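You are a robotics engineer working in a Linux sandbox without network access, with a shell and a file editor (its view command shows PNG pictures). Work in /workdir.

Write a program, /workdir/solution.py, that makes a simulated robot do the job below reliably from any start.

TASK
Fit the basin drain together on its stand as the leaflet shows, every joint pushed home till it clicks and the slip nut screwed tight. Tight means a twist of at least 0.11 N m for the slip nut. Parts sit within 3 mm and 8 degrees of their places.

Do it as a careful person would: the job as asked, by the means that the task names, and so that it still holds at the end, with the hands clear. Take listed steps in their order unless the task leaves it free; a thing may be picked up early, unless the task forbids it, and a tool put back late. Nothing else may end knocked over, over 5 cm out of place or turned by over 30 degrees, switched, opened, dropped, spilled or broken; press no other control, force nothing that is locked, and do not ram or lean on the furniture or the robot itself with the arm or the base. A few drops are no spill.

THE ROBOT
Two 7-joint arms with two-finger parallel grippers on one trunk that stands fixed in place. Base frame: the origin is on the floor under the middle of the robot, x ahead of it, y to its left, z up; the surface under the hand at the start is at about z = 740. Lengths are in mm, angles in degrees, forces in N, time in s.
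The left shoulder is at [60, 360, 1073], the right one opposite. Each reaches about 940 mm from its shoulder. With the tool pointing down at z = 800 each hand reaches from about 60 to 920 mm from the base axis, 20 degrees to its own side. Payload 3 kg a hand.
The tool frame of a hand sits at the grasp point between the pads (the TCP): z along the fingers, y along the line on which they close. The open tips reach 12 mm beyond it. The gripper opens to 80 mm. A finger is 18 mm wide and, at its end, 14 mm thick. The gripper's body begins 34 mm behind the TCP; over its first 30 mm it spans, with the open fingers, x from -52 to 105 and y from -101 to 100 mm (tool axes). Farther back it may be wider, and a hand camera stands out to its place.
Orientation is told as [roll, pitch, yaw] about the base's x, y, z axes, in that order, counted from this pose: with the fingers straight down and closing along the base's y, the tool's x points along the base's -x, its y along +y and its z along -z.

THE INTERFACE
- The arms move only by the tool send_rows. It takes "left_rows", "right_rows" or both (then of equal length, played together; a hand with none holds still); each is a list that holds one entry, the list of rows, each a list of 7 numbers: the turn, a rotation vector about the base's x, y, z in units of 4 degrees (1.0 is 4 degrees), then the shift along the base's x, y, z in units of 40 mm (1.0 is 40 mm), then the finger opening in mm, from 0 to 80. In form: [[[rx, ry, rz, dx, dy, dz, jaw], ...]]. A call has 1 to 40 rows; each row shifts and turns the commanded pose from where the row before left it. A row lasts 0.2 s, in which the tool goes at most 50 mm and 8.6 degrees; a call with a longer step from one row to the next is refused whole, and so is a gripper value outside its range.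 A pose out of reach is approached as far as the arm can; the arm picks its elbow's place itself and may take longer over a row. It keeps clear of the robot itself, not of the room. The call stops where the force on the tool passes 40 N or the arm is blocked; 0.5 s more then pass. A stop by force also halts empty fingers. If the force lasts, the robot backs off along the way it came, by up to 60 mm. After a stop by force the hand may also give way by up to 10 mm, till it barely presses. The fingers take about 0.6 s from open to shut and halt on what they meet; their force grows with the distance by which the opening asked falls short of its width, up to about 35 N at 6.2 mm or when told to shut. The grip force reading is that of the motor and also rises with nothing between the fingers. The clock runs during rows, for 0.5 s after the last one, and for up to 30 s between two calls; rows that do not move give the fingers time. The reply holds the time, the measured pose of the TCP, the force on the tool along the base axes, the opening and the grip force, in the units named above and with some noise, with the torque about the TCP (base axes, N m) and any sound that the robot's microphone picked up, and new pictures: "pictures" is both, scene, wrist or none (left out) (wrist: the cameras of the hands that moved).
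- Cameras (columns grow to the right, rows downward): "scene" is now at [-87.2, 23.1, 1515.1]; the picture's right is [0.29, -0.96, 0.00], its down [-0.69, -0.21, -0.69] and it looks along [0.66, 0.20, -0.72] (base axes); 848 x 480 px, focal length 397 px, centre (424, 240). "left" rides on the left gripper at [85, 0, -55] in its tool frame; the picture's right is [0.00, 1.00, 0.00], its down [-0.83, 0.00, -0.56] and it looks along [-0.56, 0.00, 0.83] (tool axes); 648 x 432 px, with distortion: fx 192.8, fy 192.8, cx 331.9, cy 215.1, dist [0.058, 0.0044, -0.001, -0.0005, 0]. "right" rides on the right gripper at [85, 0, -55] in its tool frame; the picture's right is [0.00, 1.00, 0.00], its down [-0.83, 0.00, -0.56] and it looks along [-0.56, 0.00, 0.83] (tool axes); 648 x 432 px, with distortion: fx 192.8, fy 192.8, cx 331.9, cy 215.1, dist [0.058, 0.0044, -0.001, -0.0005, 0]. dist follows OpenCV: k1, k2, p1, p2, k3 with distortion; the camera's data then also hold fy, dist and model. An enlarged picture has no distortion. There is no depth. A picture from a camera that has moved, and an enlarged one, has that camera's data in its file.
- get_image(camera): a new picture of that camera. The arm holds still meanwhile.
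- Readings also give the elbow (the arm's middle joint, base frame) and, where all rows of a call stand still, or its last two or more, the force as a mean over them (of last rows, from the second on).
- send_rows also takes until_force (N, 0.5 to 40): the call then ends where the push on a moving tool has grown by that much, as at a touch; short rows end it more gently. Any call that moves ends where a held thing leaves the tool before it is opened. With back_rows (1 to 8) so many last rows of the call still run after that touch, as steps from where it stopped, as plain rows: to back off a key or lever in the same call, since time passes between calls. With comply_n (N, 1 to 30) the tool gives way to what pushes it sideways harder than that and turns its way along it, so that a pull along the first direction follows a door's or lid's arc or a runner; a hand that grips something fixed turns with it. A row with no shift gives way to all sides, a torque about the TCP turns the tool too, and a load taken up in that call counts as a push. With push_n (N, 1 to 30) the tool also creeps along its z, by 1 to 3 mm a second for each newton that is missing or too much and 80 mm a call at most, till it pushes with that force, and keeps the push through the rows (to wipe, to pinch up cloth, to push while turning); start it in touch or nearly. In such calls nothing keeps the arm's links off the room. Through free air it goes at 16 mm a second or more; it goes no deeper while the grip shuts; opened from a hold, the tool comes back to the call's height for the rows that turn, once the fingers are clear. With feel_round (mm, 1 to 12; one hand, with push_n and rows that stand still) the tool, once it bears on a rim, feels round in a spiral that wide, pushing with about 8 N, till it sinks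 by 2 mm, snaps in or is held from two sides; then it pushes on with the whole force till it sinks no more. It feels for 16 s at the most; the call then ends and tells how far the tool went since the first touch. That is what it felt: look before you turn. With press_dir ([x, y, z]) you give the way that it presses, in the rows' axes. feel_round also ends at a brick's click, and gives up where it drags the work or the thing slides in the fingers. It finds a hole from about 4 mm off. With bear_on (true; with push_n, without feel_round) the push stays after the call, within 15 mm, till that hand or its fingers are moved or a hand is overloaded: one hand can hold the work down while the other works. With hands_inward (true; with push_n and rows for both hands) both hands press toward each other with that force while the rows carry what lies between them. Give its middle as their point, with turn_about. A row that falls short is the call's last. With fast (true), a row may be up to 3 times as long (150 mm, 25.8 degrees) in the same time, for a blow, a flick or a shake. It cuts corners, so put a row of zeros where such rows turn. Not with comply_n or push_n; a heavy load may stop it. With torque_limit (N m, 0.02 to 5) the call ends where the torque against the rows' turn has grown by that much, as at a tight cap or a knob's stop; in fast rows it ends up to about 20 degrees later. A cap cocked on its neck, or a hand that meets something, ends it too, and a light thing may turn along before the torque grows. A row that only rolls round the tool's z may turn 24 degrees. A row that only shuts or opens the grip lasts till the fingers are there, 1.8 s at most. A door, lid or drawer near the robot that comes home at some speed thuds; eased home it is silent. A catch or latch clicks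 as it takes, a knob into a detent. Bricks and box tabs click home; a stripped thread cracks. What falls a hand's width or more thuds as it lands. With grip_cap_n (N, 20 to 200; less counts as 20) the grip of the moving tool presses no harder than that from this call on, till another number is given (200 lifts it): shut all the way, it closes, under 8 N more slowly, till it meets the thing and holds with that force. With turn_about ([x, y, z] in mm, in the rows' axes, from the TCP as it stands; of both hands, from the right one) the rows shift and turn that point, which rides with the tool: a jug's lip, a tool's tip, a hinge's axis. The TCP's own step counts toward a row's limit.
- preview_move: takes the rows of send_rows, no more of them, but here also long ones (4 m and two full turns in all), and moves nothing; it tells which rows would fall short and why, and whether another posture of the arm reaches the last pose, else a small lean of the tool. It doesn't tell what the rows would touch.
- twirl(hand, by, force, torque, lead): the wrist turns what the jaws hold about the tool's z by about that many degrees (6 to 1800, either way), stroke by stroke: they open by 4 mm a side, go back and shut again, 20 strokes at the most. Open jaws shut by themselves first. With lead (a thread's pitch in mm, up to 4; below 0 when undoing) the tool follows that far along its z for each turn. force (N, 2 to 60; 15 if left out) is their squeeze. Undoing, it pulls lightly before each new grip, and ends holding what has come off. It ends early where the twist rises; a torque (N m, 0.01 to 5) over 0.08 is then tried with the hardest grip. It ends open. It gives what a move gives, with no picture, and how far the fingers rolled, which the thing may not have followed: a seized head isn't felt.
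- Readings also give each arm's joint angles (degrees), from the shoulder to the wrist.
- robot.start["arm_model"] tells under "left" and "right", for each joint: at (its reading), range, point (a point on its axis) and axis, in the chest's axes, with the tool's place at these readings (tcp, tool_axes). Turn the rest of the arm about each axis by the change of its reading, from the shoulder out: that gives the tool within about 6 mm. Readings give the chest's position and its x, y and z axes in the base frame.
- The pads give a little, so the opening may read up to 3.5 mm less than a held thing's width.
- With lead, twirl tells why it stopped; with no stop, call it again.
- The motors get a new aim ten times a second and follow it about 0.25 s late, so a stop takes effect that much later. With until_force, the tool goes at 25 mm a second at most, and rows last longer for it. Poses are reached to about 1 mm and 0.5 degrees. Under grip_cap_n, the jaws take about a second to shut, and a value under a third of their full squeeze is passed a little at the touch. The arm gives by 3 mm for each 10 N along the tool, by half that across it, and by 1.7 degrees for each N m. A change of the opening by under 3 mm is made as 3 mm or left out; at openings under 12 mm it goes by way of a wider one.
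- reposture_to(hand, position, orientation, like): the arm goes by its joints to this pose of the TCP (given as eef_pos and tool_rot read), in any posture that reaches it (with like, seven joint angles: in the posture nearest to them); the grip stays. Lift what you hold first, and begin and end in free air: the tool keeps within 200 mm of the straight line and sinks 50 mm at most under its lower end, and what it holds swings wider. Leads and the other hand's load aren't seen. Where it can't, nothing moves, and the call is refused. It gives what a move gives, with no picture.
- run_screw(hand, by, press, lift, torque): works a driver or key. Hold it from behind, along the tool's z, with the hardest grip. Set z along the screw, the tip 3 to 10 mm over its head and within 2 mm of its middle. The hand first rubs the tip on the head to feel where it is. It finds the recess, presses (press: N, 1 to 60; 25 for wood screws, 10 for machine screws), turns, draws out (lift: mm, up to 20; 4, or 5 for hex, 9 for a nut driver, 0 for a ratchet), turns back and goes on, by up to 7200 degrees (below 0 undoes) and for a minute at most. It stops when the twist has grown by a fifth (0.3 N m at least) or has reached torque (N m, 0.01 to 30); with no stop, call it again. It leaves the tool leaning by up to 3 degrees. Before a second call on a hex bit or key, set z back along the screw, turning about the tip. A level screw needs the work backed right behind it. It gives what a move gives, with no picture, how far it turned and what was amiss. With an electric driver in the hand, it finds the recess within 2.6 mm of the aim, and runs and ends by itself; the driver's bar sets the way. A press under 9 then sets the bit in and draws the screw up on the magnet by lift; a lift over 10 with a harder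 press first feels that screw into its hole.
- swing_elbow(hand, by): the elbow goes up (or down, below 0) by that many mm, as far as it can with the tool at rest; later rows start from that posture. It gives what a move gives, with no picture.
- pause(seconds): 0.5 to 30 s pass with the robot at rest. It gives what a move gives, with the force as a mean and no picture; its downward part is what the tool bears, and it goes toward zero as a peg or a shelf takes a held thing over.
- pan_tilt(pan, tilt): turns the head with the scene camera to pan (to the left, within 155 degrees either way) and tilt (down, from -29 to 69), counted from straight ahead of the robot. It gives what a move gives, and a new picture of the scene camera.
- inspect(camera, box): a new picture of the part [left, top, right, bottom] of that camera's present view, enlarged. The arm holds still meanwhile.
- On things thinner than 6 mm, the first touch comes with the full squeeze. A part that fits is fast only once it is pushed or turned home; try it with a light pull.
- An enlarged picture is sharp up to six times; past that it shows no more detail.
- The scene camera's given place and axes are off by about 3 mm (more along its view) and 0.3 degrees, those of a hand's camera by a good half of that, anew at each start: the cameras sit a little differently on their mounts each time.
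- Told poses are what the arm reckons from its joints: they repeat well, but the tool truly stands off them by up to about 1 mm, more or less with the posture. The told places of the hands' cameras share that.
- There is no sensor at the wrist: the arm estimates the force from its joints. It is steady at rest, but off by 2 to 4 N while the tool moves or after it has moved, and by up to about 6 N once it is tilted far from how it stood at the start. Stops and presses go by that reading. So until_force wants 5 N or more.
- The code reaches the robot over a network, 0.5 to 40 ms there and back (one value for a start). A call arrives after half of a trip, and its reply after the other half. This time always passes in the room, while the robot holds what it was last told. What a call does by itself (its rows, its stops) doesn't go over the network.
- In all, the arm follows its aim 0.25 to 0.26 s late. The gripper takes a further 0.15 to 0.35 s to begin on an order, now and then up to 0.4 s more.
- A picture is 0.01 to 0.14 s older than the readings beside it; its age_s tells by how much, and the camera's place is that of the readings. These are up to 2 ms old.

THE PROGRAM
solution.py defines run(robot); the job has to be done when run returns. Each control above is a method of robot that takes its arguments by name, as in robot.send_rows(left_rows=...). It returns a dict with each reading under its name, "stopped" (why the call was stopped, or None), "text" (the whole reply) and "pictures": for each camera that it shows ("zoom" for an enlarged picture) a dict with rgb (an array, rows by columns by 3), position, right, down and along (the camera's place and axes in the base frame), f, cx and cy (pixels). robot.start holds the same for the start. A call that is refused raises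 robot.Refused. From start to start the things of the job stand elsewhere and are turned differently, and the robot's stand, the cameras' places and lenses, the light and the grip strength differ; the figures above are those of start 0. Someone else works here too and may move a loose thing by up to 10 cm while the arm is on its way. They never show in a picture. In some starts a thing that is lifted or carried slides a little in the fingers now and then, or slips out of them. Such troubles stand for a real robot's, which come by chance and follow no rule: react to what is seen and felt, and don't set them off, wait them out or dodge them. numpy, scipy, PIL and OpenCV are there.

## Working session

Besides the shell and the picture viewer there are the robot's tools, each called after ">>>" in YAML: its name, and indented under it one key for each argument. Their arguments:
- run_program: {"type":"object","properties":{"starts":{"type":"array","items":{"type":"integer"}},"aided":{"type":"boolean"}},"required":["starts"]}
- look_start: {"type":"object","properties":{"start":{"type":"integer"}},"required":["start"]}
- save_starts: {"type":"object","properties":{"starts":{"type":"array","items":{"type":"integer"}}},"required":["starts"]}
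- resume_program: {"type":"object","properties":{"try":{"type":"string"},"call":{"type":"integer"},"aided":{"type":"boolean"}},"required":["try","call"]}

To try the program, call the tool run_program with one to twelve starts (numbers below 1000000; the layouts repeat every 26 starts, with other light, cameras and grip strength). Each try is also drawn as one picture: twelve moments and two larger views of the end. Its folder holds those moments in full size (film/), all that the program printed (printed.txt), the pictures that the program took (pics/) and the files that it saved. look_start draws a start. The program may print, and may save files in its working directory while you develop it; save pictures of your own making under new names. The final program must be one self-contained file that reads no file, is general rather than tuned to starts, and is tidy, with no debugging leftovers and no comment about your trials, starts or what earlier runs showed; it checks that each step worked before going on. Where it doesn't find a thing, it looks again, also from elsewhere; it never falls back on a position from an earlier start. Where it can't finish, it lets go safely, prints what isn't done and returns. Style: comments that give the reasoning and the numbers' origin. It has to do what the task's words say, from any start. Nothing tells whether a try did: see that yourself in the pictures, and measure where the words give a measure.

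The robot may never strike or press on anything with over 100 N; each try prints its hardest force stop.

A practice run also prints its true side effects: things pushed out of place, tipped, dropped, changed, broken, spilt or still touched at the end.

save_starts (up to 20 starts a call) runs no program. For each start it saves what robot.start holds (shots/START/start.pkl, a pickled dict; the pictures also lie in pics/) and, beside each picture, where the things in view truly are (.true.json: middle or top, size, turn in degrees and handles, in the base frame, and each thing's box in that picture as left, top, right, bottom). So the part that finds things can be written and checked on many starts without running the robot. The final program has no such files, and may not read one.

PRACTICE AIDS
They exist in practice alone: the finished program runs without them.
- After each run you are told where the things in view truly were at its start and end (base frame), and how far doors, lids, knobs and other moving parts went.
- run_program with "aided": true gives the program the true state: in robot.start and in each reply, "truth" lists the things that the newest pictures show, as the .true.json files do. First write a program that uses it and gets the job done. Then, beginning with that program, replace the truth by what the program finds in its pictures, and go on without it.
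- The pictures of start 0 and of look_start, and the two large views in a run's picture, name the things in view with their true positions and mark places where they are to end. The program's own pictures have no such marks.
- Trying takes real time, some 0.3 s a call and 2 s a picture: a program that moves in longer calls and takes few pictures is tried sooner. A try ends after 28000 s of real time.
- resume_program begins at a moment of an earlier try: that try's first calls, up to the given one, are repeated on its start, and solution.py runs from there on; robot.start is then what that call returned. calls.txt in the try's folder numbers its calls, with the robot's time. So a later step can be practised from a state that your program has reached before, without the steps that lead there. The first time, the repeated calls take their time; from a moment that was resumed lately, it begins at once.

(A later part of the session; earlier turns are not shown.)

```bash
cd /workdir/dev; cat e_job.py | head -330
```

```text
# ------------------------------------------------------------------------------------------ robot

class Trouble(Exception):
    """A step did not work out; the job takes a fresh look and tries again."""


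HANDS = ('left', 'right')
PARKED = {'left': (450, 480, 1170), 'right': (450, -330, 1150)}  # there neither arm hides the bench from the head


class Load:
    """A part in a hand: hold is its pose in the tool frame, width the one at which it is gripped."""

    def __init__(self, hand, name, hold, width):
        self.hand, self.name, self.hold, self.width, self.part = hand, name, hold, width, PARTS[name]

    def balls(self):
        return balls_at(self.hold[None], load_balls(self.part))[0]


class Body:
    """The robot's calls, in terms of poses."""

    def __init__(self, robot):
        self.robot, self.now = robot, dict(robot.start)
        chest = pose(np.array(self.now['chest axes']).T, self.now['chest position'])
        self.arms = {hand: Arm(self.now['arm_model'][hand], chest) for hand in HANDS}
        self.lenses = dict(self.now['pictures'])
        self.mounts = {hand: inv(self.tool(hand)) @ self.camera_pose(hand) for hand in HANDS}
        self.jaws = {hand: 80.0 for hand in HANDS}
        self.load = None

    def camera_pose(self, camera):
        lens = self.lenses[camera]
        return pose(np.array([lens['right'], lens['down'], lens['along']]).T, lens['position'])

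    def tool(self, hand):
        R = Rotation.from_euler('xyz', self.now[hand + '_tool_rot'], degrees=True).as_matrix()
        return pose(R @ TOOL_DOWN, self.now[hand + '_eef_pos'])

    def joints(self, hand):
        return np.array(self.now[hand + '_joint angles'], float)

    def width(self, hand):
        return float(self.now[hand + '_grip_width'])

    def carries(self, hand):
        return self.load is not None and self.load.hand == hand

    def carried(self):
        """The pose of the part that is being carried."""
        return self.tool(self.load.hand) @ self.load.hold

    def hand_balls(self, hand):
        return np.vstack([hand_balls(self.width(hand))] + ([self.load.balls()] if self.carries(hand) else []))

    def balls(self, hand, Q=None):
        """The arm, its hand and its load as balls, as they stand or in the postures Q."""
        tools, links = self.arms[hand].balls(self.joints(hand)[None] if Q is None else Q)
        return np.concatenate([links, balls_at(tools, self.hand_balls(hand))], 1).reshape(-1, 4)

    def call(self, control, **arguments):
        try:
            reply = getattr(self.robot, control)(**arguments)
        except self.robot.Refused as refusal:
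            raise Trouble(f'{control} was refused: {refusal}') from None
        self.now.update(reply)
        if self.load and self.width(self.load.hand) < self.load.width - 12:
            self.load = None
            raise Trouble('the part slipped out of the fingers')
        return reply

    def rows(self, hand, count, turn_by=np.zeros(3), shift_by=np.zeros(3), **options):
        row = [*map(float, turn_by / 4 / count), *map(float, shift_by / 40 / count), float(self.jaws[hand])]
        return self.call('send_rows', **{hand + '_rows': [[row] * count]}, pictures='none', **options)

    def move(self, hand, T, pace=20.0, about=np.zeros(3), **options):
        """Straight to the pose T, by pace mm or 6 degrees a row; tells why the move was stopped, if it was.

        about: the point of the tool frame that goes straight while the tool turns.
        """
        tool = self.tool(hand)
        shift_by, turn_by = gap(tool @ shift(about), T @ shift(about))
        count = int(np.clip(np.ceil(max(norm(shift_by) / pace, norm(turn_by) / 6)), 1, 40))
        if about.any():
            options['turn_about'] = (tool[:3, :3] @ about).tolist()
        return self.rows(hand, count, turn_by, shift_by, **options)['stopped']

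    def aim(self, hand, T, within=0.6, tries=2):
        """Takes out what is left after a move, which ends up to 1 mm and 0.5 degrees off; a degree counts as 2 mm."""
        for _ in range(tries):
            shift_by, turn_by = gap(self.tool(hand), T)
            if max(norm(shift_by), 2 * norm(turn_by)) > within:
                self.move(hand, T)

    def set_jaws(self, hand, opening):
        if opening > 0 and self.carries(hand):
            self.load = None
        if opening != self.jaws[hand]:
            self.jaws[hand] = opening
            self.rows(hand, 1)

    def grip(self, hand, width):
        self.set_jaws(hand, 0)
        if not -5 < self.width(hand) - width < 2:  # the pads give by up to 3.5 mm
            raise Trouble('the fingers did not close on the part')

    def press(self, hand, way, force, count, **options):
        return self.rows(hand, count, push_n=force, press_dir=way.tolist(), **options)['text']

    def swing(self, hand, q):
        """To the posture q, in pieces short enough for the arm to go straight in its joints."""
        start = self.joints(hand)
        change = np.abs(q - start)
        for posture in np.linspace(start, q, 2 + int(change[:6].max() / 50))[1:] if change.max() > 3.5 else ():
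            T = self.arms[hand].chain(posture[None])[0][0]
            angles = Rotation.from_matrix(T[:3, :3] @ TOOL_DOWN).as_euler('xyz', degrees=True)
            reply = self.call('reposture_to', hand=hand, position=T[:3, 3].tolist(), orientation=angles.tolist(), like=posture.tolist())
            if reply['stopped']:
                raise Trouble(reply['stopped'])

    def enlarge(self, camera, low, high):
        """The enlarged picture of what lies between two directions (right, down; per unit of depth)."""
        lens = self.lenses[camera]
        size = lens['rgb'].shape[1::-1]
        low, high = (np.clip(np.array([lens['cx'], lens['cy']]) + lens['f'] * np.array(d), 0, size) for d in (low, high))
        if (high - low).min() < 20:
            raise Trouble('the camera does not see that place')
        return self.call('inspect', camera=camera, box=[int(c) for c in (*low, *high)])['pictures']['zoom']

    def look(self, hand, P, margin):
        """A view of the hand's camera that holds the points P with margin mm round them."""
        q = place(inv(self.tool(hand) @ self.mounts[hand]), P)
        depth = np.maximum(q[:, 2:], 30)
        picture = self.enlarge(hand, ((q[:, :2] - margin) / depth).min(0), ((q[:, :2] + margin) / depth).max(0))
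        return View([picture], hand_shape(self.width(hand) + 1).at(self.tool(hand)))

    def overview(self):
        """The work area from the head, in two enlarged halves: about 0.9 mm a pixel."""
        if norm(np.subtract(self.now['head pan, tilt'], (0, 42))) > 1:
            self.lenses['scene'] = self.call('pan_tilt', pan=0, tilt=42)['pictures']['scene']
        return View([self.enlarge('scene', (left, -0.18), (left + 0.665, 0.196)) for left in (-0.82, -0.34)])


# -------------------------------------------------------------------------------------- workplace

FOUND, SURE = 0.38, 0.5  # merits: what counts as having seen a part, and as leaving no doubt
WORK_AREA = (480, -320, 1150, 830)  # of the bench, as (x, y, x, y)
LOOKOUTS = (('left', 230), ('left', 540), ('right', -90))  # each hand sees a strip of it 440 mm wide
# The surest first: what is found is left out of the picture when the next is sought.
SEARCH_ORDER = ('medium pipe', 'long pipe', 'short pipe', 'cap', 'trap', 'stand', 'tee', 'adapter', 'leaflet', 'slip nut', 'tailpiece')


class Workplace(Body):
    """Knows what stands where, and moves the arms round it."""

    def __init__(self, robot):
        super().__init__(robot)
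        self.parts = dict(PARTS)  # the stand's entry grows by what is fitted
        self.at = {}              # the poses of the stand, the leaflet and the loose parts
        self.fitted = {}          # the fitted parts' poses in the stand's frame
        self.rough = set()        # what only the head has seen: its camera is off by up to 15 mm on the bench
        self.bias = np.zeros(3)   # that error, as far as the hands' cameras have shown it
        self.wall = self.front = self.stand_home = None

    def attach(self, name, seat):
        self.fitted[name] = seat
        self.parts['stand'] = make_stand(self.assembly())

    def assembly(self, *but):
        return sum((PARTS[name].shape.at(T) for name, T in self.fitted.items() if name not in but), Shape())

    def shapes(self, *but):
        return [self.parts[name].shape.at(T) for name, T in self.at.items() if name not in but]

    def others(self, *but):
        return sum(self.shapes(*but), Shape())

    def room(self, hand, *but, shapes=(), balls=np.zeros((0, 4))):
        clutter = Shape().box([450, -900, BENCH_Z], [1200, -330, BENCH_Z + 100])  # somebody else's things lie there
        return Room(self.wall or np.inf, [*self.shapes(*but), *shapes, clutter], np.vstack([self.balls(HANDS[hand == 'left']), balls]))

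    def travel(self, hand, q):
        route = find_route(self.arms[hand], self.room(hand), self.joints(hand), q, self.hand_balls(hand))
        if route is None:
            raise Trouble('no free way for the arm')
        for posture in route:
            self.swing(hand, posture)

    def park(self, hand, spot=None):
        T = self.tool(hand)
        if self.wall is None and T[1, 3] > 600:  # it may start between two studs of the wall: straight out of there first
            self.move(hand, moved(T, (600 - T[1, 3]) * EY))
        self.travel(hand, self.arms[hand].solve(pose(TOOL_DOWN, spot or PARKED[hand])[None])[0][0])

    def loose(self):
        """The names of the things that should be on the bench."""
        return [name for name in SEARCH_ORDER if name not in self.fitted and not (self.load and self.load.name == name)]

    def find(self, view, name, area, least):
        """Searches the area for the thing, and takes it down if it shows with that merit."""
        if name != 'leaflet':  # only that stands beyond the hands' reach
            area = (*area[:2], min(area[2], 1000), area[3])
        T, merit = search(view, self.parts[name], self.others(name), area)
        if merit >= least:
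            self.at[name] = T
            self.rough.add(name)

    def survey(self):
        """Parks the arms and finds every thing afresh, as somebody may have moved it."""
        for hand in HANDS:
            self.park(hand)
        view = self.overview()
        view.eye += self.bias
        doubts = dict.fromkeys(self.loose(), 0.0)
        for name, T in list(self.at.items()):
            seen, doubts[name] = confirm(view, self.parts[name], T, self.others(name), reach=9.0)
            if doubts[name] >= SURE and (name in self.rough or norm(gap(T, seen)[0]) > 8):
                self.at[name] = seen
                self.rough.add(name)
        for name, merit in doubts.items():
            if merit < SURE:  # it keeps its old place unless it shows better elsewhere: it may just be hidden
                self.find(view, name, WORK_AREA, max(FOUND, merit + 0.1))
        if self.wall is None:
            self.wall = wall_line(view, self.others())
            self.front = self.others().skin()[:, 0].min(initial=600)
        for hand, y in LOOKOUTS:
            missing = [name for name in self.loose() if name not in self.at]
            if missing and not self.carries(hand):
                self.park(hand, (600, y, 1120))
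                area = (WORK_AREA[0], y - 220, WORK_AREA[2], y + 220)
                view = self.look(hand, np.array([[x, side, BENCH_Z] for x in (520, 950) for side in area[1::2]]), 30)
                for name in missing:
                    self.find(view, name, area, FOUND)
                self.park(hand)
        self.need('stand', 'leaflet')
        if self.stand_home is None:
            self.stand_home = self.at['stand']

    def need(self, *names):
        for name in names:
            if name not in self.at:
                raise Trouble(f'the {name} is nowhere to be seen')

    def note(self, name, T):
        """Takes down a pose seen by a hand.  What the head got wrong here, it got wrong for the neighbours too."""
        error = gap(self.at[name], T)[0] * [1, 1, 0]
        if name in self.rough and norm(error) < 18:
            self.bias += error
            self.wall += error[1]
            for other in self.rough:
                self.at[other] = moved(self.at[other], error)
        self.rough.discard(name)
        self.at[name] = T

    def see_part(self, hand, name):
        """Refines the pose of a part on the bench with the hand's camera."""
        part, was = PARTS[name], self.at[name]
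        x, y, _ = place(was, part.middle[None])[0]
        T, merit = search(self.look(hand, place(was, part.skin), 22), part, self.others(name), (x - 25, y - 25, x + 26, y + 26))
        if merit < FOUND:
            del self.at[name]
            raise Trouble(f'the {name} is not where it was')
        self.note(name, part.nearest(T, was))

    def see_stand(self, hand, near, margin=50):
        """Refines the stand's pose with the hand's camera, by what lies round the points near (in its frame)."""
        view = self.look(hand, place(self.at['stand'], near), margin)
        others = self.others('stand') + (self.load.part.shape.at(self.carried()) if self.load else Shape())
        reach = 14.0 if 'stand' in self.rough else 7.0
        pivot = place(self.at['stand'], near).mean(0)
        T, edges = settle(view, self.parts['stand'].shape, self.at['stand'], (10, 10, 2, 0.4, 0.4, 1.5), others, reach, pivot=pivot)
        if edges < 0.4:
            raise Trouble('the stand is not where it was')
        self.note('stand', T)
        return view

    def see_hold(self):
        """Refines the load's pose in the hand, and tells whether it has shifted.

        Between flat pads a part can slide and swivel, but hardly move across them.
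        """
        load, tool = self.load, self.tool(self.load.hand)
        view = self.look(load.hand, place(self.carried(), load.part.skin), 15)

        def fit(hold):
            return settle(view, load.part.shape, tool @ hold, (5, 2, 5, 1.5, 6, 3), Shape(), 7.0, tool[:3, :3], tool[:3, 3])

        T, edges = fit(load.hold)
        if edges < 0.62:
            slips = [shift([x, 0, z]) @ turn(EY, a) for x in (-10, 0, 10) for z in (-10, 0, 10) for a in (-30, -15, 0, 15, 30)]
            T, edges = max([(T, edges + 0.04)] + [fit(slip @ load.hold) for slip in slips], key=lambda result: result[1])
        if edges < 0.4:
            raise Trouble(f'the {load.name} is not in the fingers as it was')
        shift_by, turn_by = gap(self.carried(), T)
        load.hold = inv(tool) @ load.part.nearest(T, self.carried())
        return norm(shift_by) > 3 or norm(turn_by) > 2


# -------------------------------------------------------------------------------------------- job

class Job(Workplace):
    def __init__(self, robot):
        super().__init__(robot)
        self.retreats = {}  # for a hand that is in among things, the pose from which it came

    def approach(self, hand, T):
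        """From the hover to a pose next to things: slowly, so that a touch ends the move gently."""
        self.move(hand, backed(T, HOVER - 15))
        self.retreats[hand] = self.tool(hand)
        if self.move(hand, T, until_force=14):
            raise Trouble('the hand met something on its way')
        self.aim(hand, T, 1.0)

    def let_go(self, hand):
        self.set_jaws(hand, min(80.0, self.width(hand) + 16))
        self.move(hand, backed(self.tool(hand), BACK_OFF))
        self.retreats.pop(hand, None)

    def back_away(self):
        """Brings the hands out from among things; a carried part stays in its hand."""
        for hand in sorted(self.retreats, reverse=True):
            if not self.carries(hand) and self.jaws[hand] == 0:
                self.set_jaws(hand, min(80.0, self.width(hand) + 16))
            self.move(hand, self.retreats.pop(hand), pace=8)

    # ---- taking a part
```

```bash
cd /workdir/dev; tail -n +331 e_job.py; cat f_dev.py mkd.sh lg.sh both.sh lib.py t_kin.py d1.py t_plan.py
```

```text
    def stand_places(self, name):
        """Where the stand may be for this joint, with a cost.  For a level one it can be drawn toward the right arm."""
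        places = [(self.at['stand'], 0.0)]
        if JOINTS[name].level:
            feet = np.mgrid[-70:276:23, -65:66:26, 15:16].reshape(3, -1).T
            for angle in (0, -25, -50):  # by 40 mm: it must stay within 50 of its place
                T = pose(self.at['stand'][:3, :3], place(self.stand_home @ turn(EZ, angle), 40 * EX[None])[0])
                T[2, 3] = self.at['stand'][2, 3]
                if self.others('stand', name).distance(place(T, feet)).min() > 8:
                    places.append((T, 0.8))
        return places

    def rate_fits(self, hand, name, rate_at):
        """For each place of the stand: that place, and what rate_at(arm, room, seat, stations) says with its cost added."""
        joint = JOINTS[name]
        for stand, extra in self.stand_places(name) if hand == 'right' or not joint.level else ():  # the left one holds the stand
            room = self.room(hand, name, 'stand', shapes=[self.parts['stand'].shape.at(stand)])
            stations = functools.partial(fit_stations, way=stand[:3, :3] @ joint.way, depth=joint.depth)
            costs, *rest = rate_at(self.arms[hand], room, stand @ joint.seat, stations)
            yield stand, costs + extra, *rest

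    def fit_costs(self, hand, name):
        """What it costs that hand to fit the part, for each kind of grasp."""
        grasps = grasps_of(name)
        rated = self.rate_fits(hand, name, lambda arm, room, seat, stations: rate_grasps(arm, room, grasps, seat[None], stations))
        return grasps.by_kind(np.min([np.full(len(grasps.poses), np.inf)] + [costs[0] for _, costs, _ in rated], axis=0))

    def take(self, name):
        """Picks the part up.  Where that grasp doesn't serve to fit it, gives the poses to put it down in."""
        self.need(name)
        grasps = grasps_of(name)
        for _ in range(3):
            rooms = {hand: self.room(hand, name) for hand in HANDS}
            plan = plan_pick(self.arms, rooms, name, self.at[name], {hand: self.fit_costs(hand, name) for hand in HANDS}, self.front)
            if plan is None:
                raise Trouble(f'no way to take the {name}')
            hand, index, posture, places, _ = plan
            width = grasps.widths[index]
            self.park(HANDS[hand == 'left'])
            self.set_jaws(hand, open_for(width))
            self.travel(hand, posture)
            self.see_part(hand, name)
            tool = self.at[name] @ grasps.poses[index]
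            shift_by, turn_by = gap(self.tool(hand), backed(tool, HOVER))
            costs = rate(self.arms[hand], self.room(hand, name), pick_stations(tool[None], width))[0]
            if norm(shift_by) < 25 and norm(turn_by) < 12 and np.isfinite(costs[0]):
                break
        else:
            raise Trouble(f'no settled way to take the {name}')
        self.approach(hand, tool)
        self.grip(hand, width)
        self.load = Load(hand, name, inv(self.tool(hand)) @ self.at.pop(name), width)
        del self.retreats[hand]
        self.move(hand, moved(self.tool(hand), 40 * EZ), pace=10)
        self.see_hold()
        return places

    def put_down(self, places=None):
        """Sets the load down in the first of the poses that the arm manages well, or wherever there is room."""
        load, hand = self.load, self.load.hand
        room = self.room(hand)
        if places is None:
            places = np.concatenate(list(spare_places(room, load.part, self.front)))
        alike = grasps_of(load.name).alike
        tools = (places[:, None] @ alike).reshape(-1, 4, 4) @ inv(load.hold)
        costs, postures = rate(self.arms[hand], room, pick_stations(tools, load.width)[::-1])
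        costs += np.repeat(np.linspace(0, 1.5, len(places)), len(alike))
        if not np.isfinite(costs).any():
            raise Trouble(f'no place to put the {load.name} down')
        goal = tools[costs.argmin()] @ load.hold
        self.travel(hand, postures[costs.argmin()])
        self.see_hold()
        tool = load.part.nearest(goal, self.carried()) @ inv(load.hold)
        self.move(hand, moved(tool, 12 * EZ), pace=10)
        self.move(hand, moved(tool, -4 * EZ), pace=2, until_force=5)
        self.at[load.name] = goal
        self.let_go(hand)

    # ---- fitting it

    def steady_stand(self, stand, keep_clear):
        """The left hand takes the tee, as the stand slides at 5 N, and draws the stand to the pose given."""
        grasps, tee = grasps_of('tee'), self.fitted['tee']
        drawn = gap(self.at['stand'], stand)[0] * [1, 1, 0]
        room = self.room('left', balls=keep_clear - [*drawn, -10])
        costs, postures = rate_grasps(self.arms['left'], room, grasps, (self.at['stand'] @ tee)[None],
                                      lambda tools, width: pick_stations(tools, width)[:3])
        index = (costs[0] + np.abs(grasps.poses[:, 2, 3] - 7.2) / 60).argmin()  # best at the height of the push
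        if np.isinf(costs[0, index]):
            raise Trouble('no way to hold the stand')
        self.set_jaws('left', open_for(grasps.widths[index]))
        self.travel('left', postures[0, index])
        self.see_stand('left', place(tee, PARTS['tee'].skin))
        self.approach('left', self.at['stand'] @ tee @ grasps.poses[index])
        self.grip('left', grasps.widths[index])
        if drawn.any():
            self.move('left', moved(self.tool('left'), drawn), pace=5)
            self.at['stand'] = moved(self.at['stand'], drawn)
            self.retreats['left'] = moved(self.retreats['left'], drawn)

    def vantage(self, tool, posture):
        """A posture near the tool's pose from which its camera sees the joint past the load and the fingers."""
        load, hand = self.load, self.load.hand
        stand, seated = self.parts['stand'].shape.at(self.at['stand']), load.part.shape.at(self.at['stand'] @ JOINTS[load.name].seat)
        steps = np.array([tool[:3, :3] @ [0, side, -back] + up * EZ
                          for back in (0, 70, 140) for side in (0, -60, 60, -110, 110) for up in (0, 50)])
        tools = moved(np.tile(tool, (len(steps), 1, 1)), steps)
        postures, free = self.arms[hand].solve(tools, posture)
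        room = self.room(hand)
        free &= room.clearance(self.arms[hand].balls(postures)[1]) > 0
        for share in (0.25, 0.5, 0.75, 1.0):  # the way from there to the joint is straight
            free &= room.around(moved(tools, (share - 1) * steps), self.hand_balls(hand)) > 8

        def in_sight(i):
            camera = tools[i] @ self.mounts[hand]
            P = stand.outline(camera[:3, 3])[0]
            P = P[seated.distance(P) < 35]
            q = place(inv(camera), P)
            screen = (hand_shape(load.width) + load.part.shape.at(load.hold)).at(tools[i]) + self.others('stand')
            seen = (np.abs(q[:, :2]) < q[:, 2:] * [1.3, 0.9]).all(1) & ~screen.hides(P, camera[:3, 3])
            return seen.mean() - norm(steps[i]) / 600

        return postures[max(np.flatnonzero(free), key=in_sight, default=0)]

    def bring(self):
        """Carries the load to where its hand sees the joint; False if it can't be fitted as it is held."""
        load, hand = self.load, self.load.hand

        def rate_at(arm, room, seat, stations):
            path = stations(seat @ grasps_of(load.name).alike @ inv(load.hold), load.width)
            return *rate(arm, room, path), np.array([tools for tools, _ in path])

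        options = [(costs.min(), stand, postures[costs.argmin()], paths[:, costs.argmin()])
                   for stand, costs, postures, paths in self.rate_fits(hand, load.name, rate_at)]
        cost, stand, posture, path = min(options, key=lambda option: option[0], default=(np.inf, None, None, None))
        if np.isinf(cost):
            return False
        if JOINTS[load.name].level:
            self.steady_stand(stand, self.balls(hand, self.arms[hand].solve(path, posture)[0]))
        self.travel(hand, self.vantage(path[0], posture))
        return True

    def line_up(self):
        """Sees joint and load with one camera held one way, so that its errors cancel; gives the tool's pose at home."""
        load, joint = self.load, JOINTS[self.load.name]
        if load.name == 'tee':  # it stays as it is turned, and half a degree is 2 mm at the trap's far end
            self.see_stand(load.hand, PARTS['stand'].shape.skin(), 10)
        self.see_stand(load.hand, place(joint.seat, load.part.skin))

        def home():
            return load.part.nearest(self.at['stand'] @ joint.seat, self.carried()) @ inv(load.hold)

        for _ in range(3):
            self.move(load.hand, moved(home(), -(joint.depth + STAND_OFF) * self.at['stand'][:3, :3] @ joint.way), pace=12)
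            if not self.see_hold():
                return home()
        raise Trouble(f'the {load.name} does not keep still in the fingers')

    def push_home(self):
        load, hand, joint = self.load, self.load.hand, JOINTS[self.load.name]
        home = self.line_up()
        way = self.at['stand'][:3, :3] @ joint.way

        def short_by():
            return gap(self.tool(hand), home)[0] @ way

        self.retreats[hand] = self.tool(hand)
        self.move(hand, moved(home, -(joint.depth + 7) * way), pace=8)
        self.aim(hand, moved(home, -(joint.depth + 7) * way))
        self.move(hand, moved(home, 3 * way), pace=2, until_force=6)
        heard = ''
        if short_by() > joint.depth / 2:  # it stands on the rim.  Inside a socket, feeling round would only cock it
            heard = self.press(hand, way, 8, 5, feel_round=5)
        if joint.clicks:
            for force in (18, 30, 30):  # a joint takes up to 25 N, and friction some more
                if 'snap' not in heard and short_by() < joint.depth / 2:
                    heard = self.press(hand, way, force, 8)
            self.press(hand, way, 1, 8)  # else the arm would spring forward when the fingers open
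        elif short_by() > 5:
            self.move(hand, moved(self.tool(hand), (short_by() + 3) * way), pace=2, until_force=8)
        if 'snap' not in heard if joint.clicks else short_by() > 5:
            self.retreats[hand] = moved(self.tool(hand), (short_by() - joint.depth - STAND_OFF) * way)
            raise Trouble(f'the {load.name} did not go home')
        self.attach(load.name, NUT_LOOSE if load.name == 'slip nut' else joint.seat)
        self.let_go(hand)
        if joint.level:
            self.let_go('left')

    def fit(self, name):
        for _ in range(4):
            places = None if self.load else self.take(name)
            if places is None and self.bring():
                return self.push_home()
            self.put_down(places)
        raise Trouble(f'no grasp serves to fit the {name}')

    # ---- screwing the nut down

    def see_nut(self, hand):
        """Refines the stand's pose, and tells how far the nut has gone down the thread."""
        nut = PARTS['slip nut']
        view = self.see_stand(hand, place(NUT_LOOSE, nut.skin))
        rest = make_stand(self.assembly('slip nut')).shape.at(self.at['stand'])
        fits = [settle(view, nut.shape, self.at['stand'] @ NUT_LOOSE @ shift(-down * EZ), (0.5, 0.5, 5, 0.3, 0.3, 0.1), rest, 4.0)
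                for down in (0, NUT_TRAVEL / 2, NUT_TRAVEL)]
        T, edges = max(fits, key=lambda result: result[1])
        if edges < 0.4:
            raise Trouble('the slip nut is not on its thread')
        self.attach('slip nut', shift([*NUT_LOOSE[:2, 3], (inv(self.at['stand']) @ T)[2, 3]]))
        return NUT_LOOSE[2, 3] - self.fitted['slip nut'][2, 3]

    def tighten(self):
        def centre():  # high on the nut: the adapter's collar below is just as wide
            return place(self.at['stand'] @ NUT_LOOSE, np.zeros((1, 3)))[0] * [1, 1, 0] + (BENCH_Z + NUT_LOOSE[2, 3] + 14) * EZ

        stand = make_stand(self.assembly('slip nut')).shape.at(self.at['stand'])
        plan = plan_strokes(self.arms, {hand: self.room(hand, 'stand', shapes=[stand]) for hand in HANDS}, centre())
        if plan is None:
            raise Trouble('no way to turn the slip nut')
        hand, first, arc, posture = plan
        axis, was = NUT_AHEAD * EZ, centre()
        self.set_jaws(hand, 72)
        self.travel(hand, posture)
        down = float(np.clip(self.see_nut(hand), 0, NUT_TRAVEL))
        first = moved(first, centre() - was)
        self.approach(hand, moved(first, -down * EZ))
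        turned, stalls = 0.0, 0
        while stalls < 2 and turned < 360 * NUT_TRAVEL / NUT_PITCH + 540:
            self.grip(hand, 54)
            start = self.tool(hand)
            # The torque's reading wanders by up to 0.3 N m, so a rise of 0.4 N m is at least the 0.11 asked.
            # It counts only where it stops two strokes running at their outset.
            stopped = self.move(hand, turn(EZ, -arc, place(start, axis[None])[0]) @ start, about=axis, torque_limit=0.4)
            angle = norm(gap(start, self.tool(hand))[1])
            turned, stalls = turned + angle, stalls + 1 if stopped and angle < 12 else 0
            self.set_jaws(hand, NUT_OPEN)
            self.move(hand, moved(first, -min(down + NUT_PITCH * turned / 360, NUT_TRAVEL) * EZ), about=axis)
        self.back_away()
        if stalls < 2 or self.see_nut(hand) < NUT_TRAVEL - 2.5:
            raise Trouble('the slip nut did not come tight')

    # ---- the whole

    def persist(self, step, tries=8):
        """Does a step after a fresh look at the bench, again if need be; gives what stands in its way, or None."""
        for _ in range(tries):
            try:
                self.back_away()
                self.survey()
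                return step()
            except Trouble as trouble:
                last = trouble
        return last


def run(robot):
    job = Job(robot)
    steps = {f'fit the {name}': functools.partial(job.fit, name) for name in JOINTS}
    steps = list(steps.items())
    steps.insert(list(JOINTS).index('slip nut') + 1, ('tighten the slip nut', job.tighten))
    for done, (_, step) in enumerate(steps):
        trouble = job.persist(step)
        if trouble:
            print(f'Stopped, as {trouble}.  Not done:', '; '.join(words for words, _ in steps[done:]))
            break
    job.persist(lambda: job.load and job.put_down(), tries=2)


# ============ development wrapper
import pickle, time, traceback, base64
np.set_printoptions(precision=1,suppress=True,linewidth=250)
TN={'stand':'drain stand','medium pipe':'medium drain pipe','tee':'sanitary tee','long pipe':'long drain pipe','trap':'drain trap','adapter':'trap adapter','tailpiece':'chrome tailpiece','slip nut':'slip nut','short pipe':'short drain pipe','cap':'test cap'}
class D: f=None; n=0; truth={}; name=''; job=None; k=0; view=None; im=None
def log(*a): print(*a,file=D.f,flush=True)
def tr(*names): return ' | '.join('%s %s y%s t%s'%(n[:4],[int(c) for c in D.truth[TN[n]]['centre']],D.truth[TN[n]]['yaw'],D.truth[TN[n]]['tilt']) for n in names if TN.get(n) in D.truth)
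class Spy:
    def __init__(s,r): s.r=r; s.start=r.start; s.Refused=r.Refused
    def __getattr__(s,c):
        def f(**k):
            D.n+=1
            try: r=getattr(s.r,c)(**k)
            except s.r.Refused as e: D.n-=1; log('REFUSED',c,k,e); raise
            for t in r.get('truth') or []: D.truth[t['name']]=t
            if c in('send_rows','reposture_to','twirl'):
                h=k.get('hand') or ('left' if 'left_rows' in k else 'right')
                o={a:np.round(b,2).tolist() for a,b in k.items() if a not in('hand','left_rows','right_rows','pictures','position','orientation','like','press_dir','turn_about')}
                known=('t:','left_','right_','chest','head','left joints','right joints','stops so far','truth')
                extra=[l.replace('the force on the tool changed by as much as was asked','FORCE').split('; the commanded')[0] for l in r['text'].split('\n') if l and not l.startswith(known)]
                dq=' dq%.0f'%np.abs(np.array(k['like'])-r[h+'_joint angles']).max() if 'like' in k else ''
                log('  %d %s %s t%.0f'%(D.n,c[:4],h[0],r['t']),o or '',np.array(r[h+'_eef_pos']),np.array(r[h+'_tool_rot']),'F',np.array(r[h+'_ft_force']),'w%.1f'%r[h+'_grip_width']+dq,extra or '',tr(D.name,'stand') if o or extra else '')
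            return r
        return f
def rgb_of(v):
    l,a,b=cv2.split(v.tones); g=l-(a-b)/3
    return np.clip(np.exp(np.dstack([g-b,g,g+a]))-10,0,255).astype(np.uint8).copy()
def flush():
    if D.view is not None: cv2.imwrite('v%03d.jpg'%D.k,D.im)
    D.view=None
def mark(v,shape,others=Shape(),col=(0,255,0)):
    if v is not D.view:
        flush(); D.view=v; D.im=rgb_of(v); D.k=D.n
    for u in v.pixels(v.outline(shape,others)[0]): cv2.circle(D.im,tuple(int(x) for x in np.round(u*16)),10,col,-1,cv2.LINE_AA,4)
def wrap(cls,name,after):
    old=getattr(cls,name) if isinstance(cls,type) else cls[name]
    def new(*a,**k):
        t=time.process_time(); r=old(*a,**k); after(r,time.process_time()-t,*a,**k); return r
    if isinstance(cls,type): setattr(cls,name,new)
    else: cls[name]=new
def pname(part): return next((n for n,p in PARTS.items() if p is part),'stand')
def err(n,T):
    c=place(T,(np.array([102.5,0,23.5]) if n=='stand' else PARTS[n].middle)[None])[0]
    return '%s err%s'%(c,c-D.truth[TN[n]]['centre'] if TN.get(n) in D.truth else '')
def a_search(r,t,view,part,others,area):
    log('search',pname(part),'m%.2f'%r[1],'' if r[0] is None else err(pname(part),r[0]),'%.1fs'%t)
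    mark(view,part.shape.at(r[0] if r[0] is not None else np.eye(4)),others)
def a_settle(r,t,view,shape,T,play,others,*a,**k):
    if play is not ON_BENCH:
        n=next((n for n,p in PARTS.items() if p.shape is shape),'stand'); d,w=gap(T,r[0])
        log('settle',n,'v%03d e%.2f'%(D.n,r[1]),'moved',d,w,err(n,r[0]),'yaw%.1f'%heading(r[0][:3,0])); mark(view,shape.at(r[0]),others,(0,255,0) if n=='stand' else (255,0,255))
def a_plan(r,t,arms,rooms,name,T,*a):
    log('plan',name,None if r is None else (r[0],'cost %.1f'%r[4],'hold',grasps_of(name).poses[r[1]][:3,3],'z',grasps_of(name).poses[r[1]][:3,2],'q',r[2].round(),None if r[3] is None else r[3][0][:3,3]),'%.1fs'%t)
G=globals(); wrap(G,'search',a_search); wrap(G,'settle',a_settle); wrap(G,'plan_pick',a_plan)
_persist=Job.persist
def persist(self,step,tries=8):
    name=getattr(step,'args',['tighten' if getattr(step,'__name__','')=='tighten' else 'end'])[0]
    if D.skip and name!=D.skip: return None
    D.skip=None
    D.name={'tighten':'slip nut'}.get(name,name); D.job=self; log('=====',name,'call',D.n,'cpu %.0f'%time.process_time())
    st={k:v for k,v in self.__dict__.items() if k not in('robot','now','parts','arms')}
    st['lenses']={k:{**v,'rgb':v['rgb'].shape} for k,v in st['lenses'].items()}
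    if self.load is None: pickle.dump((st,D.model,name),open('state_%d.pkl'%D.n,'wb'))
    return _persist(self,step,min(tries,G.get('TRIES',8)))
Job.persist=persist; D.skip=None; D.troubles=[]
def t_init(self,*a):
    Exception.__init__(self,*a); log('TROUBLE',D.n,*a); D.troubles.append('%d %s'%(D.n,a[0]))
Trouble.__init__=t_init
def a_strokes(r,t,*a): log('strokes',None if r is None else (r[0],r[2],r[1][:3,2],r[3].round()),'%.1fs'%t)
wrap(G,'plan_strokes',a_strokes)
wrap(Job,'see_nut',lambda r,t,*a: log('nut down %.1f'%r))
def a_confirm(r,t,view,part,T,others,reach=6.0):
    if reach==9.0: D.conf.append('%s %.2f'%(pname(part)[:3],r[1]))
D.conf=[]; wrap(G,'confirm',a_confirm)
def a_survey(r,t,self): log('survey',' '.join(D.conf),'bias',self.bias,'wall %.0f'%self.wall); D.conf=[]
wrap(Workplace,'survey',a_survey)
_run=run; _init=Job.__init__
def run(robot):
    D.f=open('log.txt','w'); spy=Spy(robot)
    for t in robot.start.get('truth') or []: D.truth[t['name']]=t
    if 'STATE' in G:
        st,D.model,D.skip=pickle.loads(base64.b64decode(STATE)); D.n=CALL
        st['lenses']={k:{**v,'rgb':np.zeros(v['rgb'],np.uint8)} for k,v in st['lenses'].items()}
        spy.start={**robot.start,'arm_model':D.model,'pictures':st['lenses']}
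        def init(self,r):
            _init(self,r); self.__dict__.update(st)
            self.parts['stand']=make_stand(sum((PARTS[n].shape.at(T) for n,T in self.fitted.items()), Shape()))
        Job.__init__=init
    else: D.model=robot.start['arm_model']
    try: _run(spy)
    except Exception: log(traceback.format_exc()); print(traceback.format_exc()[-400:])
    flush(); log('cpu %.0f'%time.process_time()); print('; '.join(D.troubles)[:300])
#!/bin/bash
# mkd.sh [state.pkl] [extra.py] : dev build
cd /workdir/dev; cat a_geom.py b_arm.py c_vision.py d_plan.py e_job.py f_dev.py > ../solution.py
for a in "$@"; do case $a in *.pkl) n=${a##*_}; echo "STATE='$(base64 -w0 $a)'; CALL=${n%.pkl}" >> ../solution.py;; *) cat $a >> ../solution.py;; esac; done
python3 -m py_compile ../solution.py
#!/bin/bash
# lg.sh [pattern-from] : log of the last run from the pattern on
d=${2:-$(ls -d /workdir/runs/* | tail -1)}; echo $d; sed -n "/${1:-=====}/,\$p" $d/log.txt | grep -v '^ *[~^]*$' | grep -v '^  File\|^    ' | cut -c1-${W:-300}
#!/bin/bash
export OMP_NUM_THREADS=1; f=$1; shift; l=${@:-$(seq 0 25)}; echo $l | tr ' ' '\n' | xargs -P2 -n1 python3 $f 2>&1 | sort -n
import pickle,time,glob,sys,os
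exec(''.join(open('/workdir/dev/'+f).read() for f in ['a_geom.py','b_arm.py','c_vision.py','d_plan.py'] if os.path.exists('/workdir/dev/'+f)))
np.set_printoptions(precision=2,suppress=True,linewidth=200)
TN={'stand':'drain stand','medium pipe':'medium drain pipe','tee':'sanitary tee','long pipe':'long drain pipe','trap':'drain trap','adapter':'trap adapter','tailpiece':'chrome tailpiece','slip nut':'slip nut','short pipe':'short drain pipe','cap':'test cap','leaflet':'leaflet'}
def centre(n,T): return place(T,(np.array([102.5,0,23.5]) if n=='stand' else PARTS[n].middle)[None])[0]
def rgb_of(v):
    l,a,b=cv2.split(v.tones); g=l-(a-b)/3
    return np.clip(np.exp(np.dstack([g-b,g,g+a]))-10,0,255).astype(np.uint8).copy()
def draw(v,im,shape,others=Shape(),col=(0,255,0)):
    P,_=v.outline(shape,others)
    for u in v.pixels(P): cv2.circle(im,tuple(int(x) for x in np.round(u*16)),10,col,-1,cv2.LINE_AA,4)
from t_plan import *
import resource
exec(open('e_job.py').read())
class Fake:
    class Refused(Exception): pass
    def __init__(s,st):
        s.start=st; s.now=dict(st); chest=pose(np.array(st['chest axes']).T,st['chest position']); s.A={h:Arm(st['arm_model'][h],chest) for h in HANDS}; s.n=0; s.job=None; s.want=50; s.turned=0
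    def set(s,h,q):
        T=s.A[h].chain(np.array(q)[None])[0][0]; s.now[h+'_joint angles']=list(q); s.now[h+'_eef_pos']=T[:3,3]
        s.now[h+'_tool_rot']=Rotation.from_matrix(T[:3,:3]@TOOL_DOWN).as_euler('xyz',degrees=True); s.n+=1
        return {**s.now,'stopped':None,'text':'snap'}
    def reposture_to(s,hand,position,orientation,like): return s.set(hand,like)
    def send_rows(s,turn_about=(0,0,0),torque_limit=None,**k):
        h='left' if 'left_rows' in k else 'right'; rows=np.array(k[h+'_rows'][0]); q=np.array(s.now[h+'_joint angles'],float); T=s.A[h].chain(q[None])[0][0]
        s.now[h+'_grip_width']=rows[-1,6] or s.want; ab=T[:3,:3].T@np.array(turn_about,float)
        if torque_limit:
            s.turned+=1
            if s.turned>2: return {**s.set(h,q),'stopped':'torque'}
        for r in rows:
            T=moved(turn(r[:3]*4,1,T[:3,3]+T[:3,:3]@ab)@T,r[3:6]*40); Q,ok=s.A[h].solve(T[None],q); q=Q[0]
        if not ok[0]: OUT.append('(unreached)')
        return s.set(h,q)
OUT=[]
def wrap(cls,name,after):
    old=getattr(cls,name) if isinstance(cls,type) else cls[name]
    def new(*a,**k):
        r=old(*a,**k); after(r,*a,**k); return r
    if isinstance(cls,type): setattr(cls,name,new)
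    else: cls[name]=new
wrap(globals(),'plan_pick',lambda p,arms,rooms,n,T,*a: OUT.append('%s:%s'%(n[:3],'%s%.1f%s'%(p[0][0],p[4],'' if p[3] is None else '>') if p else 'NONE')))
wrap(globals(),'plan_strokes',lambda p,*a: OUT.append('str:%s'%('%s%d'%(p[0][0],p[2]) if p else 'NONE')))
class KJob(Job):
    def survey(s):
        for h in HANDS: s.park(h)
    def see_part(s,*a): pass
    def see_stand(s,*a): pass
    def see_hold(s): return False
    def see_nut(s,h): return 6.5*(s.robot.turned>0)
    def grip(s,h,w): s.robot.want=w-1; Job.grip(s,h,w)
def trial(s,change=None):
    st,at=layout(s); r=Fake(st); j=KJob(r); OUT.clear(); t0=time.time()
    if change: change(at)
    for h in HANDS: j.park(h)
    j.at=at; j.wall={1:830,21:778}.get(s,731); j.front=min(place(T,PARTS[n].skin)[:,0].min() for n,T in at.items()); j.stand_home=at['stand']
    for n in [*list(JOINTS)[:7],'tighten',*list(JOINTS)[7:]]:
        tr=j.persist(j.tighten if n=='tighten' else functools.partial(j.fit,n),tries=1)
        if tr:
            OUT.append('<<%s>>'%tr); j.load=None; j.at.pop(n,None); j.back_away()
            if n!='tighten': j.attach(n,NUT_LOOSE if n=='slip nut' else JOINTS[n].seat)
    print(s,' '.join(OUT),'slid%.0f'%norm(gap(j.stand_home,j.at['stand'])[0]),'%d calls %.0fs %dMB'%(r.n,time.time()-t0,resource.getrusage(0).ru_maxrss/1024),flush=True)
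if __name__=='__main__':
    for s in map(int,sys.argv[1:]): trial(s)
from t_kin import *
import resource
def setup(s,upto):
    st,at=layout(s); r=Fake(st); j=KJob(r)
    for h in HANDS: j.park(h)
    j.at=at; j.wall={1:830,21:778}.get(s,731); j.front=min(place(T,PARTS[n].skin)[:,0].min() for n,T in at.items()); j.stand_home=at['stand']
    for n in list(JOINTS)[:list(JOINTS).index(upto)]: at.pop(n); j.attach(n,NUT_LOOSE if n=='slip nut' else JOINTS[n].seat)
    return j
if __name__=='__main__':
  name=sys.argv[1]
  for s in map(int,sys.argv[2:]):
    j=setup(s,name); g=grasps_of(name); T=j.at[name]; print('--',s,T[:3,3],'x',T[:3,0],'z',T[:3,2],len(g.poses),'kinds',g.kinds.max()+1)
    for h in HANDS:
        room=j.room(h,name); c=rate_grasps(j.arms[h],room,g,T[None],pick_stations)[0][0]; ok=np.isfinite(c)
        print(h,'picks',ok.sum(),'fits',np.isfinite(j.fit_costs(h,name)).sum())
        for i in np.flatnonzero(ok)[np.argsort(c[ok])][:8]: print('   %.1f'%c[i],g.poses[i][:3,3],'z',g.poses[i][:3,2],'x',g.poses[i][:3,0])
    print([(len(p),np.unique(np.round(place(p,PARTS[name].middle[None])[:,0,:2]),axis=0).tolist()) for p in spare_places(j.room('left',name),PARTS[name],j.front)][:1])
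from lib import *
import json
def layout(s):
    st=pickle.load(open(f'../shots/{s}/start.pkl','rb')); th={}
    for c in ['scene','left','right']:
        for t in json.load(open(f'../shots/{s}/pics/000_{c}.true.json'))['things']: th.setdefault(t['name'],t)
    at={}
    for n,k in TN.items():
        if n=='leaflet': continue
        t=th[k]; p=PARTS[n]; c=np.array(t['centre'])*[1,1,0]; Y=turn(EZ,t['yaw'])
        if n=='stand': at[n]=shift(c+740*EZ)@Y@shift([-102.5,0,0])
        elif n=='trap': at[n]=shift(c)@turn(EZ,t['yaw']+90)@p.rests[0]
        elif t['tilt']<45: at[n]=shift(c)@Y@p.rests[0]
        else: at[n]=shift(c)@Y@p.rests[1]
    at['leaflet']=shift([max(at['stand'][0,3]+125,900),at['stand'][1,3]-100,740]) if s!=3 else shift([912,173,740])
    return st,at

if __name__=='__main__':
  for s in map(int,sys.argv[1:]):
    st,at=layout(s); chest=pose(np.array(st['chest axes']).T,st['chest position']); A={h:Arm(st['arm_model'][h],chest) for h in('left','right')}
    wall={1:830,21:778}.get(s,731); out=[]; t0=time.time(); front=min(place(T,PARTS[n].skin)[:,0].min() for n,T in at.items())
    for n,j in JOINTS.items():
        room=Room(wall,[PARTS[k].shape.at(T) for k,T in at.items() if k!=n]); g=grasps_of(n); seat=at['stand']@j.seat; way=at['stand'][:3,:3]@j.way
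        fc={h:g.by_kind(rate_grasps(A[h],room,g,seat[None],lambda T,w:fit_stations(T,w,way,j.depth),100)[0][0]) for h in A}
        if j.way[0]: fc['left']=fc['left']+10
        p=plan_pick(A,{h:room for h in A},n,at[n],fc,front)
        out.append('%s:%s'%(n[:3],'%s%.1f(%d)%s'%(p[0][0],p[4],round(between((at[n]@g.poses[p[1]])[:3,2],-EZ)),'' if p[3] is None else '>%d,%d'%tuple(p[3][0][:2,3])) if p else 'NONE')); at[n]=seat
    print(s,' '.join(out),'%.0fs'%(time.time()-t0),flush=True)
```

```bash
cd /workdir/dev; cat c_vision.py; cat mont.py
```

```text
# ----------------------------------------------------------------------------------------- seeing

def ramp(x, zero, one):
    return np.clip((x - zero) / (one - zero), 0, 1)


class View:
    """One enlarged picture, or several from one place put side by side.  screen is what of the robot hides things."""

    def __init__(self, pictures, screen=Shape()):
        first = pictures[0]
        self.screen = screen
        self.eye, self.f = np.array(first['position'], float), float(first['f'])
        self.axes = np.array([first['right'], first['down'], first['along']], float)
        spans = np.array([(np.array([[0, 0], p['rgb'].shape[1::-1]]) - [p['cx'], p['cy']]) * self.f / p['f'] for p in pictures])
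        low, high = spans[:, 0].min(0), spans[:, 1].max(0)
        self.centre, self.size = -low - 0.5, np.round(high - low).astype(int)  # cx and cy count from a pixel's corner
        rgb = np.zeros((*self.size[::-1], 3), np.float32)
        for p, (corner, _) in zip(pictures, spans):
            k = self.f / p['f']
            warp = np.hstack([k * np.eye(2), (corner - low + (k - 1) / 2)[:, None]])
            tile = cv2.warpAffine(p['rgb'].astype(np.float32), warp, tuple(self.size), borderMode=cv2.BORDER_REPLICATE)
            left = max(0, int(corner[0] - low[0]))
            rgb[:, left:] = tile[:, left:]
        # Logarithms of brightness, red over green and green over blue: shade changes only the first.
        logs = np.log(cv2.GaussianBlur(rgb, (0, 0), 0.9) + 10)
        self.tones = np.dstack([logs.mean(2), logs[..., 0] - logs[..., 1], logs[..., 1] - logs[..., 2]])
        self.colours = {}

    def colour(self, name):
        """How surely each pixel has that colour.  All is told against the bench's wood, which takes out the cast."""
        if not self.colours:
            light, red, yellow = cv2.split(cv2.GaussianBlur(self.tones, (0, 0), 1.2))
            wood = (abs(red - 0.25) < 0.18) & (abs(yellow - 0.42) < 0.2)
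            wood[0, 0] = True
            red, yellow = red - np.median(red[wood]), yellow - np.median(yellow[wood])
            share = wood.astype(np.float32) + 1e-3
            light = light - cv2.blur(light * share, (301, 301)) / cv2.blur(share, (301, 301))
            grey = ramp(yellow, -0.07, -0.19)
            self.colours = {
                'grey': grey, 'black': grey * ramp(light, 0.3, 0.0), 'white': grey * ramp(light, 0.0, 0.2),
                'chrome': ramp(yellow, -0.03, -0.14) * ramp(light, 0.4, 0.2),
                'orange': ramp(red, 0.25, 0.4) * ramp(yellow, 0.15, 0.35),
                'yellow': ramp(yellow, 0.2, 0.4) * ramp(red, 0.28, 0.15), 'blue': ramp(yellow, -0.5, -0.7),
                'green': ramp(red, -0.3, -0.5) * ramp(yellow, -0.3, -0.15)}
        return self.colours[name]

    def pixels(self, P):
        q = (P - self.eye) @ self.axes.T
        return self.centre + self.f * q[..., :2] / np.maximum(q[..., 2:], 1.0)

    def read(self, image, P):
        """The image at the points P (n x m x 3); zero outside it."""
        return cv2.remap(image, self.pixels(P).astype(np.float32), None, cv2.INTER_LINEAR)

    def grain(self, p):
        """The mm that one pixel spans at the point p."""
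        return norm(p - self.eye) / self.f

    def blank(self, image, shape):
        """A copy of the image with zeros on the robot and on the shape's cylinders (its boxes are only backdrop)."""
        image = image.astype(np.float32)
        for hull in shape.hulls()[:len(shape.rods)] + self.screen.hulls():
            if ((hull - self.eye) @ self.axes[2]).min() > 5:
                cv2.fillConvexPoly(image, cv2.convexHull(np.round(self.pixels(hull)).astype(np.int32)), 0.0)
        return image

    def outline(self, shape, others):
        """What this view shows of the shape's outline."""
        P, across = shape.outline(self.eye)
        uv = self.pixels(P)
        seen = ((uv > 5) & (uv < self.size - 6)).all(1) & ~(others + self.screen).hides(P, self.eye)
        return P[seen], across[seen]

    def edges(self, P, across, blur):
        """For each outline point, how far across it the picture has an edge (within about blur mm), and how surely."""
        step = self.grain(P.mean(0))
        s = step * np.arange(-(n := int(2.5 * blur / step) + 4), n + 1)
        line = P[:, None] + s[:, None] * across[:, None]
        along = 1.5 * step * np.cross(across, unit(P - self.eye))[:, None]
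        tones = sum(self.read(self.tones, line + k * along) for k in (-1, 0, 1)) / 3
        slope = norm((tones[:, 2:] - tones[:, :-2]) * [0.5, 0.6, 0.8], axis=2)
        before, peak, after = slope[:, :-2], slope[:, 1:-1], slope[:, 2:]
        where = s[2:-2] + step * np.clip(0.5 * (after - before) / np.maximum(2 * peak - before - after, 1e-6), -0.5, 0.5)
        # The wood's grain changes the tones by some 0.02 a pixel, the edges of parts by 0.1 and more.
        weight = (peak > before) * (peak >= after) * peak ** 2 / (peak ** 2 + 0.06 ** 2) * np.exp(-0.5 * (where / blur) ** 2)
        return (weight * where).sum(1) / (weight.sum(1) + 1e-9), weight.max(1)


def settle(view, shape, T, play, others, reach, axes=np.eye(3), pivot=None):
    """Moves the shape from the pose T till its outline lies on the picture's edges, which may be reach mm off.

    play: how far it may well be off T, along and about the axes.  Gives the pose and the share of
    the outline that found an edge.
    """
    pivot = T[:3, 3] if pivot is None else pivot
    stiff, x, found = 1 / np.array(play, float) ** 2, np.zeros(6), T
    fine = max(0.6, 1.1 * view.grain(pivot))
    for blur in [*np.geomspace(max(reach / 2, fine), fine, 9), fine, fine, fine]:
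        P, across = view.outline(shape.at(found), others)
        if len(P) < 25:
            return T, 0.0
        off, sure = view.edges(P, across, blur)
        J = np.hstack([across @ axes, np.radians(np.cross(P - pivot - axes @ x[:3], across) @ axes)])
        # Each point counts as if good to 1.5 blurs, as neighbours share their errors.
        weighted = J.T * sure / (1.5 * blur) ** 2
        x += np.linalg.solve(weighted @ J + np.diag(stiff), 1.3 * weighted @ off - stiff * x)
        found = moved(turn(axes @ x[3:], 1, pivot) @ T, axes @ x[:3])
    return found, float(sure.mean())


def probes(view, face, margin):
    """Points that lie margin mm inside (+1) and outside (-1) the face's silhouette, and those signs."""
    P, across = face.outline(view.eye)
    pairs = np.stack([P - margin * across, P + margin * across])
    inside = face.hides(2 * pairs.reshape(-1, 3) - view.eye, view.eye).reshape(2, -1)
    rim = inside[0] != inside[1]
    return pairs[:, rim].reshape(-1, 3), np.where(inside[:, rim].ravel(), 1.0, -1.0)


def tint(view, part):
    """+1 where the picture has the part's colours, -1 where not.  Pipes are black with a coloured band."""
    colour = view.colour(part.colour)
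    if part.colour in ('yellow', 'blue', 'green'):
        colour = np.maximum(colour, view.colour('black'))
    return 2 * colour - 1


def merit(view, part, T, others, edges):
    """How well the part at T explains the picture, up to 1: by its edges and by the colours along its silhouette."""
    P, signs = probes(view, part.face.at(T), 2.5)
    if not len(P):
        return 0.0
    shown = view.read(view.blank(np.ones(view.size[::-1]), others), P[None])[0]
    colours = (signs * shown) @ view.read(tint(view, part), P[None])[0] / max(shown.sum(), 0.6 * len(P))
    return float(edges + colours) / 2


# A thing on the bench keeps its height and stays level, but for the errors of the camera's place.
ON_BENCH = (15, 15, 0.5, 0.2, 0.2, 15)


def confirm(view, part, T, others, reach=6.0):
    """The part's pose on the bench near T, and its merit."""
    T, edges = settle(view, part.shape, T, ON_BENCH, others, reach, pivot=place(T, part.middle[None])[0])
    if others.distance(place(T, part.skin)).min() < -8:  # it can't be inside something else
        return T, 0.0
    return T, merit(view, part, T, others, edges)


def search(view, part, others, area):
    """Looks for the part lying any way with its middle in the area (x, y, x, y); gives its best pose and merit."""
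    colour, agrees = view.blank(view.colour(part.colour), others), view.blank(tint(view, part), others)
    grid = np.mgrid[area[0]:area[2]:5.0, area[1]:area[3]:5.0, 0:1].reshape(3, -1).T
    patch = np.mgrid[-20:21:10.0, -20:21:10.0, 0:1].reshape(3, -1).T
    guesses = []
    for lies in part.lies(float(np.clip(900 / part.size, 4, 15))):  # no point moves by over 16 mm in a step
        if part is PARTS['leaflet']:  # it faces the robot
            lies = lies[lies[:, 0, 0] > 0.6]
        middle = place(lies[0], part.middle[None])[0]
        spots = grid[view.read(colour, (grid + middle)[None] + patch[:, None]).mean(0) > 0.12]
        # The outline changes slowly with the place, so one serves for a tile a quarter of the distance wide.
        tiles = np.floor(spots[:, :2] / (norm(grid.mean(0) + middle - view.eye) / 4)) @ [1, 1000]
        for tile in np.unique(tiles):
            here = spots[tiles == tile]
            for T in lies:
                P, signs = probes(view, part.face.at(moved(T, here.mean(0))), 4.0)
                keep = np.arange(0, len(P), 1 + len(P) // 100)
                if len(keep):
                    scores = view.read(agrees, P[keep] + (here - here.mean(0))[:, None]) @ signs[keep] / len(keep)
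                    guesses.append((scores.max(), moved(T, here[scores.argmax()])))
    guesses.sort(key=lambda guess: -guess[0])
    best = (None, 0.0)
    for score, T in guesses[:10]:
        if score > 0.6 * guesses[0][0] > 0:
            if part.face is FLANGE:
                T = board_heading(view, part, T, others)
            best = max(best, confirm(view, part, T, others), key=lambda result: result[1])
    return best


def board_heading(view, stand, T, others):
    """The stand at T, turned about its flange till the board's edges fit.  The board has the bench's colour."""
    T = settle(view, stand.face, T, ON_BENCH, others, 6.0)[0]

    def support(turned):
        P, across = view.outline(stand.shape.at(turned), others)
        return view.edges(P, across, 2.5)[1].sum() if len(P) else 0.0

    return max((T @ turn(EZ, a) for a in np.arange(0, 360, 1.5)), key=support)


def wall_line(view, others):
    """The y of the studs on the left, which begin 20 mm beyond the bench's edge; no grain runs that way."""
    def support(y):
        P = np.array([[x, y, BENCH_Z] for x in np.arange(600, 1050, 5.0)])
        return view.edges(P, np.tile(EY, (len(P), 1)), 2.5)[1][~others.hides(P, view.eye)].sum()

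    return max(np.arange(560, 950, 2.0), key=support) + 20
import sys
from PIL import Image, ImageDraw
# mont.py out cols cellw files...
out,cols,cw=sys.argv[1],int(sys.argv[2]),int(sys.argv[3]); fs=sys.argv[4:]
ims=[Image.open(f).convert('RGB') for f in fs]
ims=[i.resize((cw,int(i.height*cw/i.width)),Image.LANCZOS) for i in ims]
ch=max(i.height for i in ims)
W=Image.new('RGB',(cols*cw,ch*((len(ims)+cols-1)//cols)))
for k,i in enumerate(ims):
    ImageDraw.Draw(i).text((3,3),'/'.join(fs[k].split('/')[-1:]),fill=(0,255,255))
    W.paste(i,((k%cols)*cw,(k//cols)*ch))
W.save(out)
```

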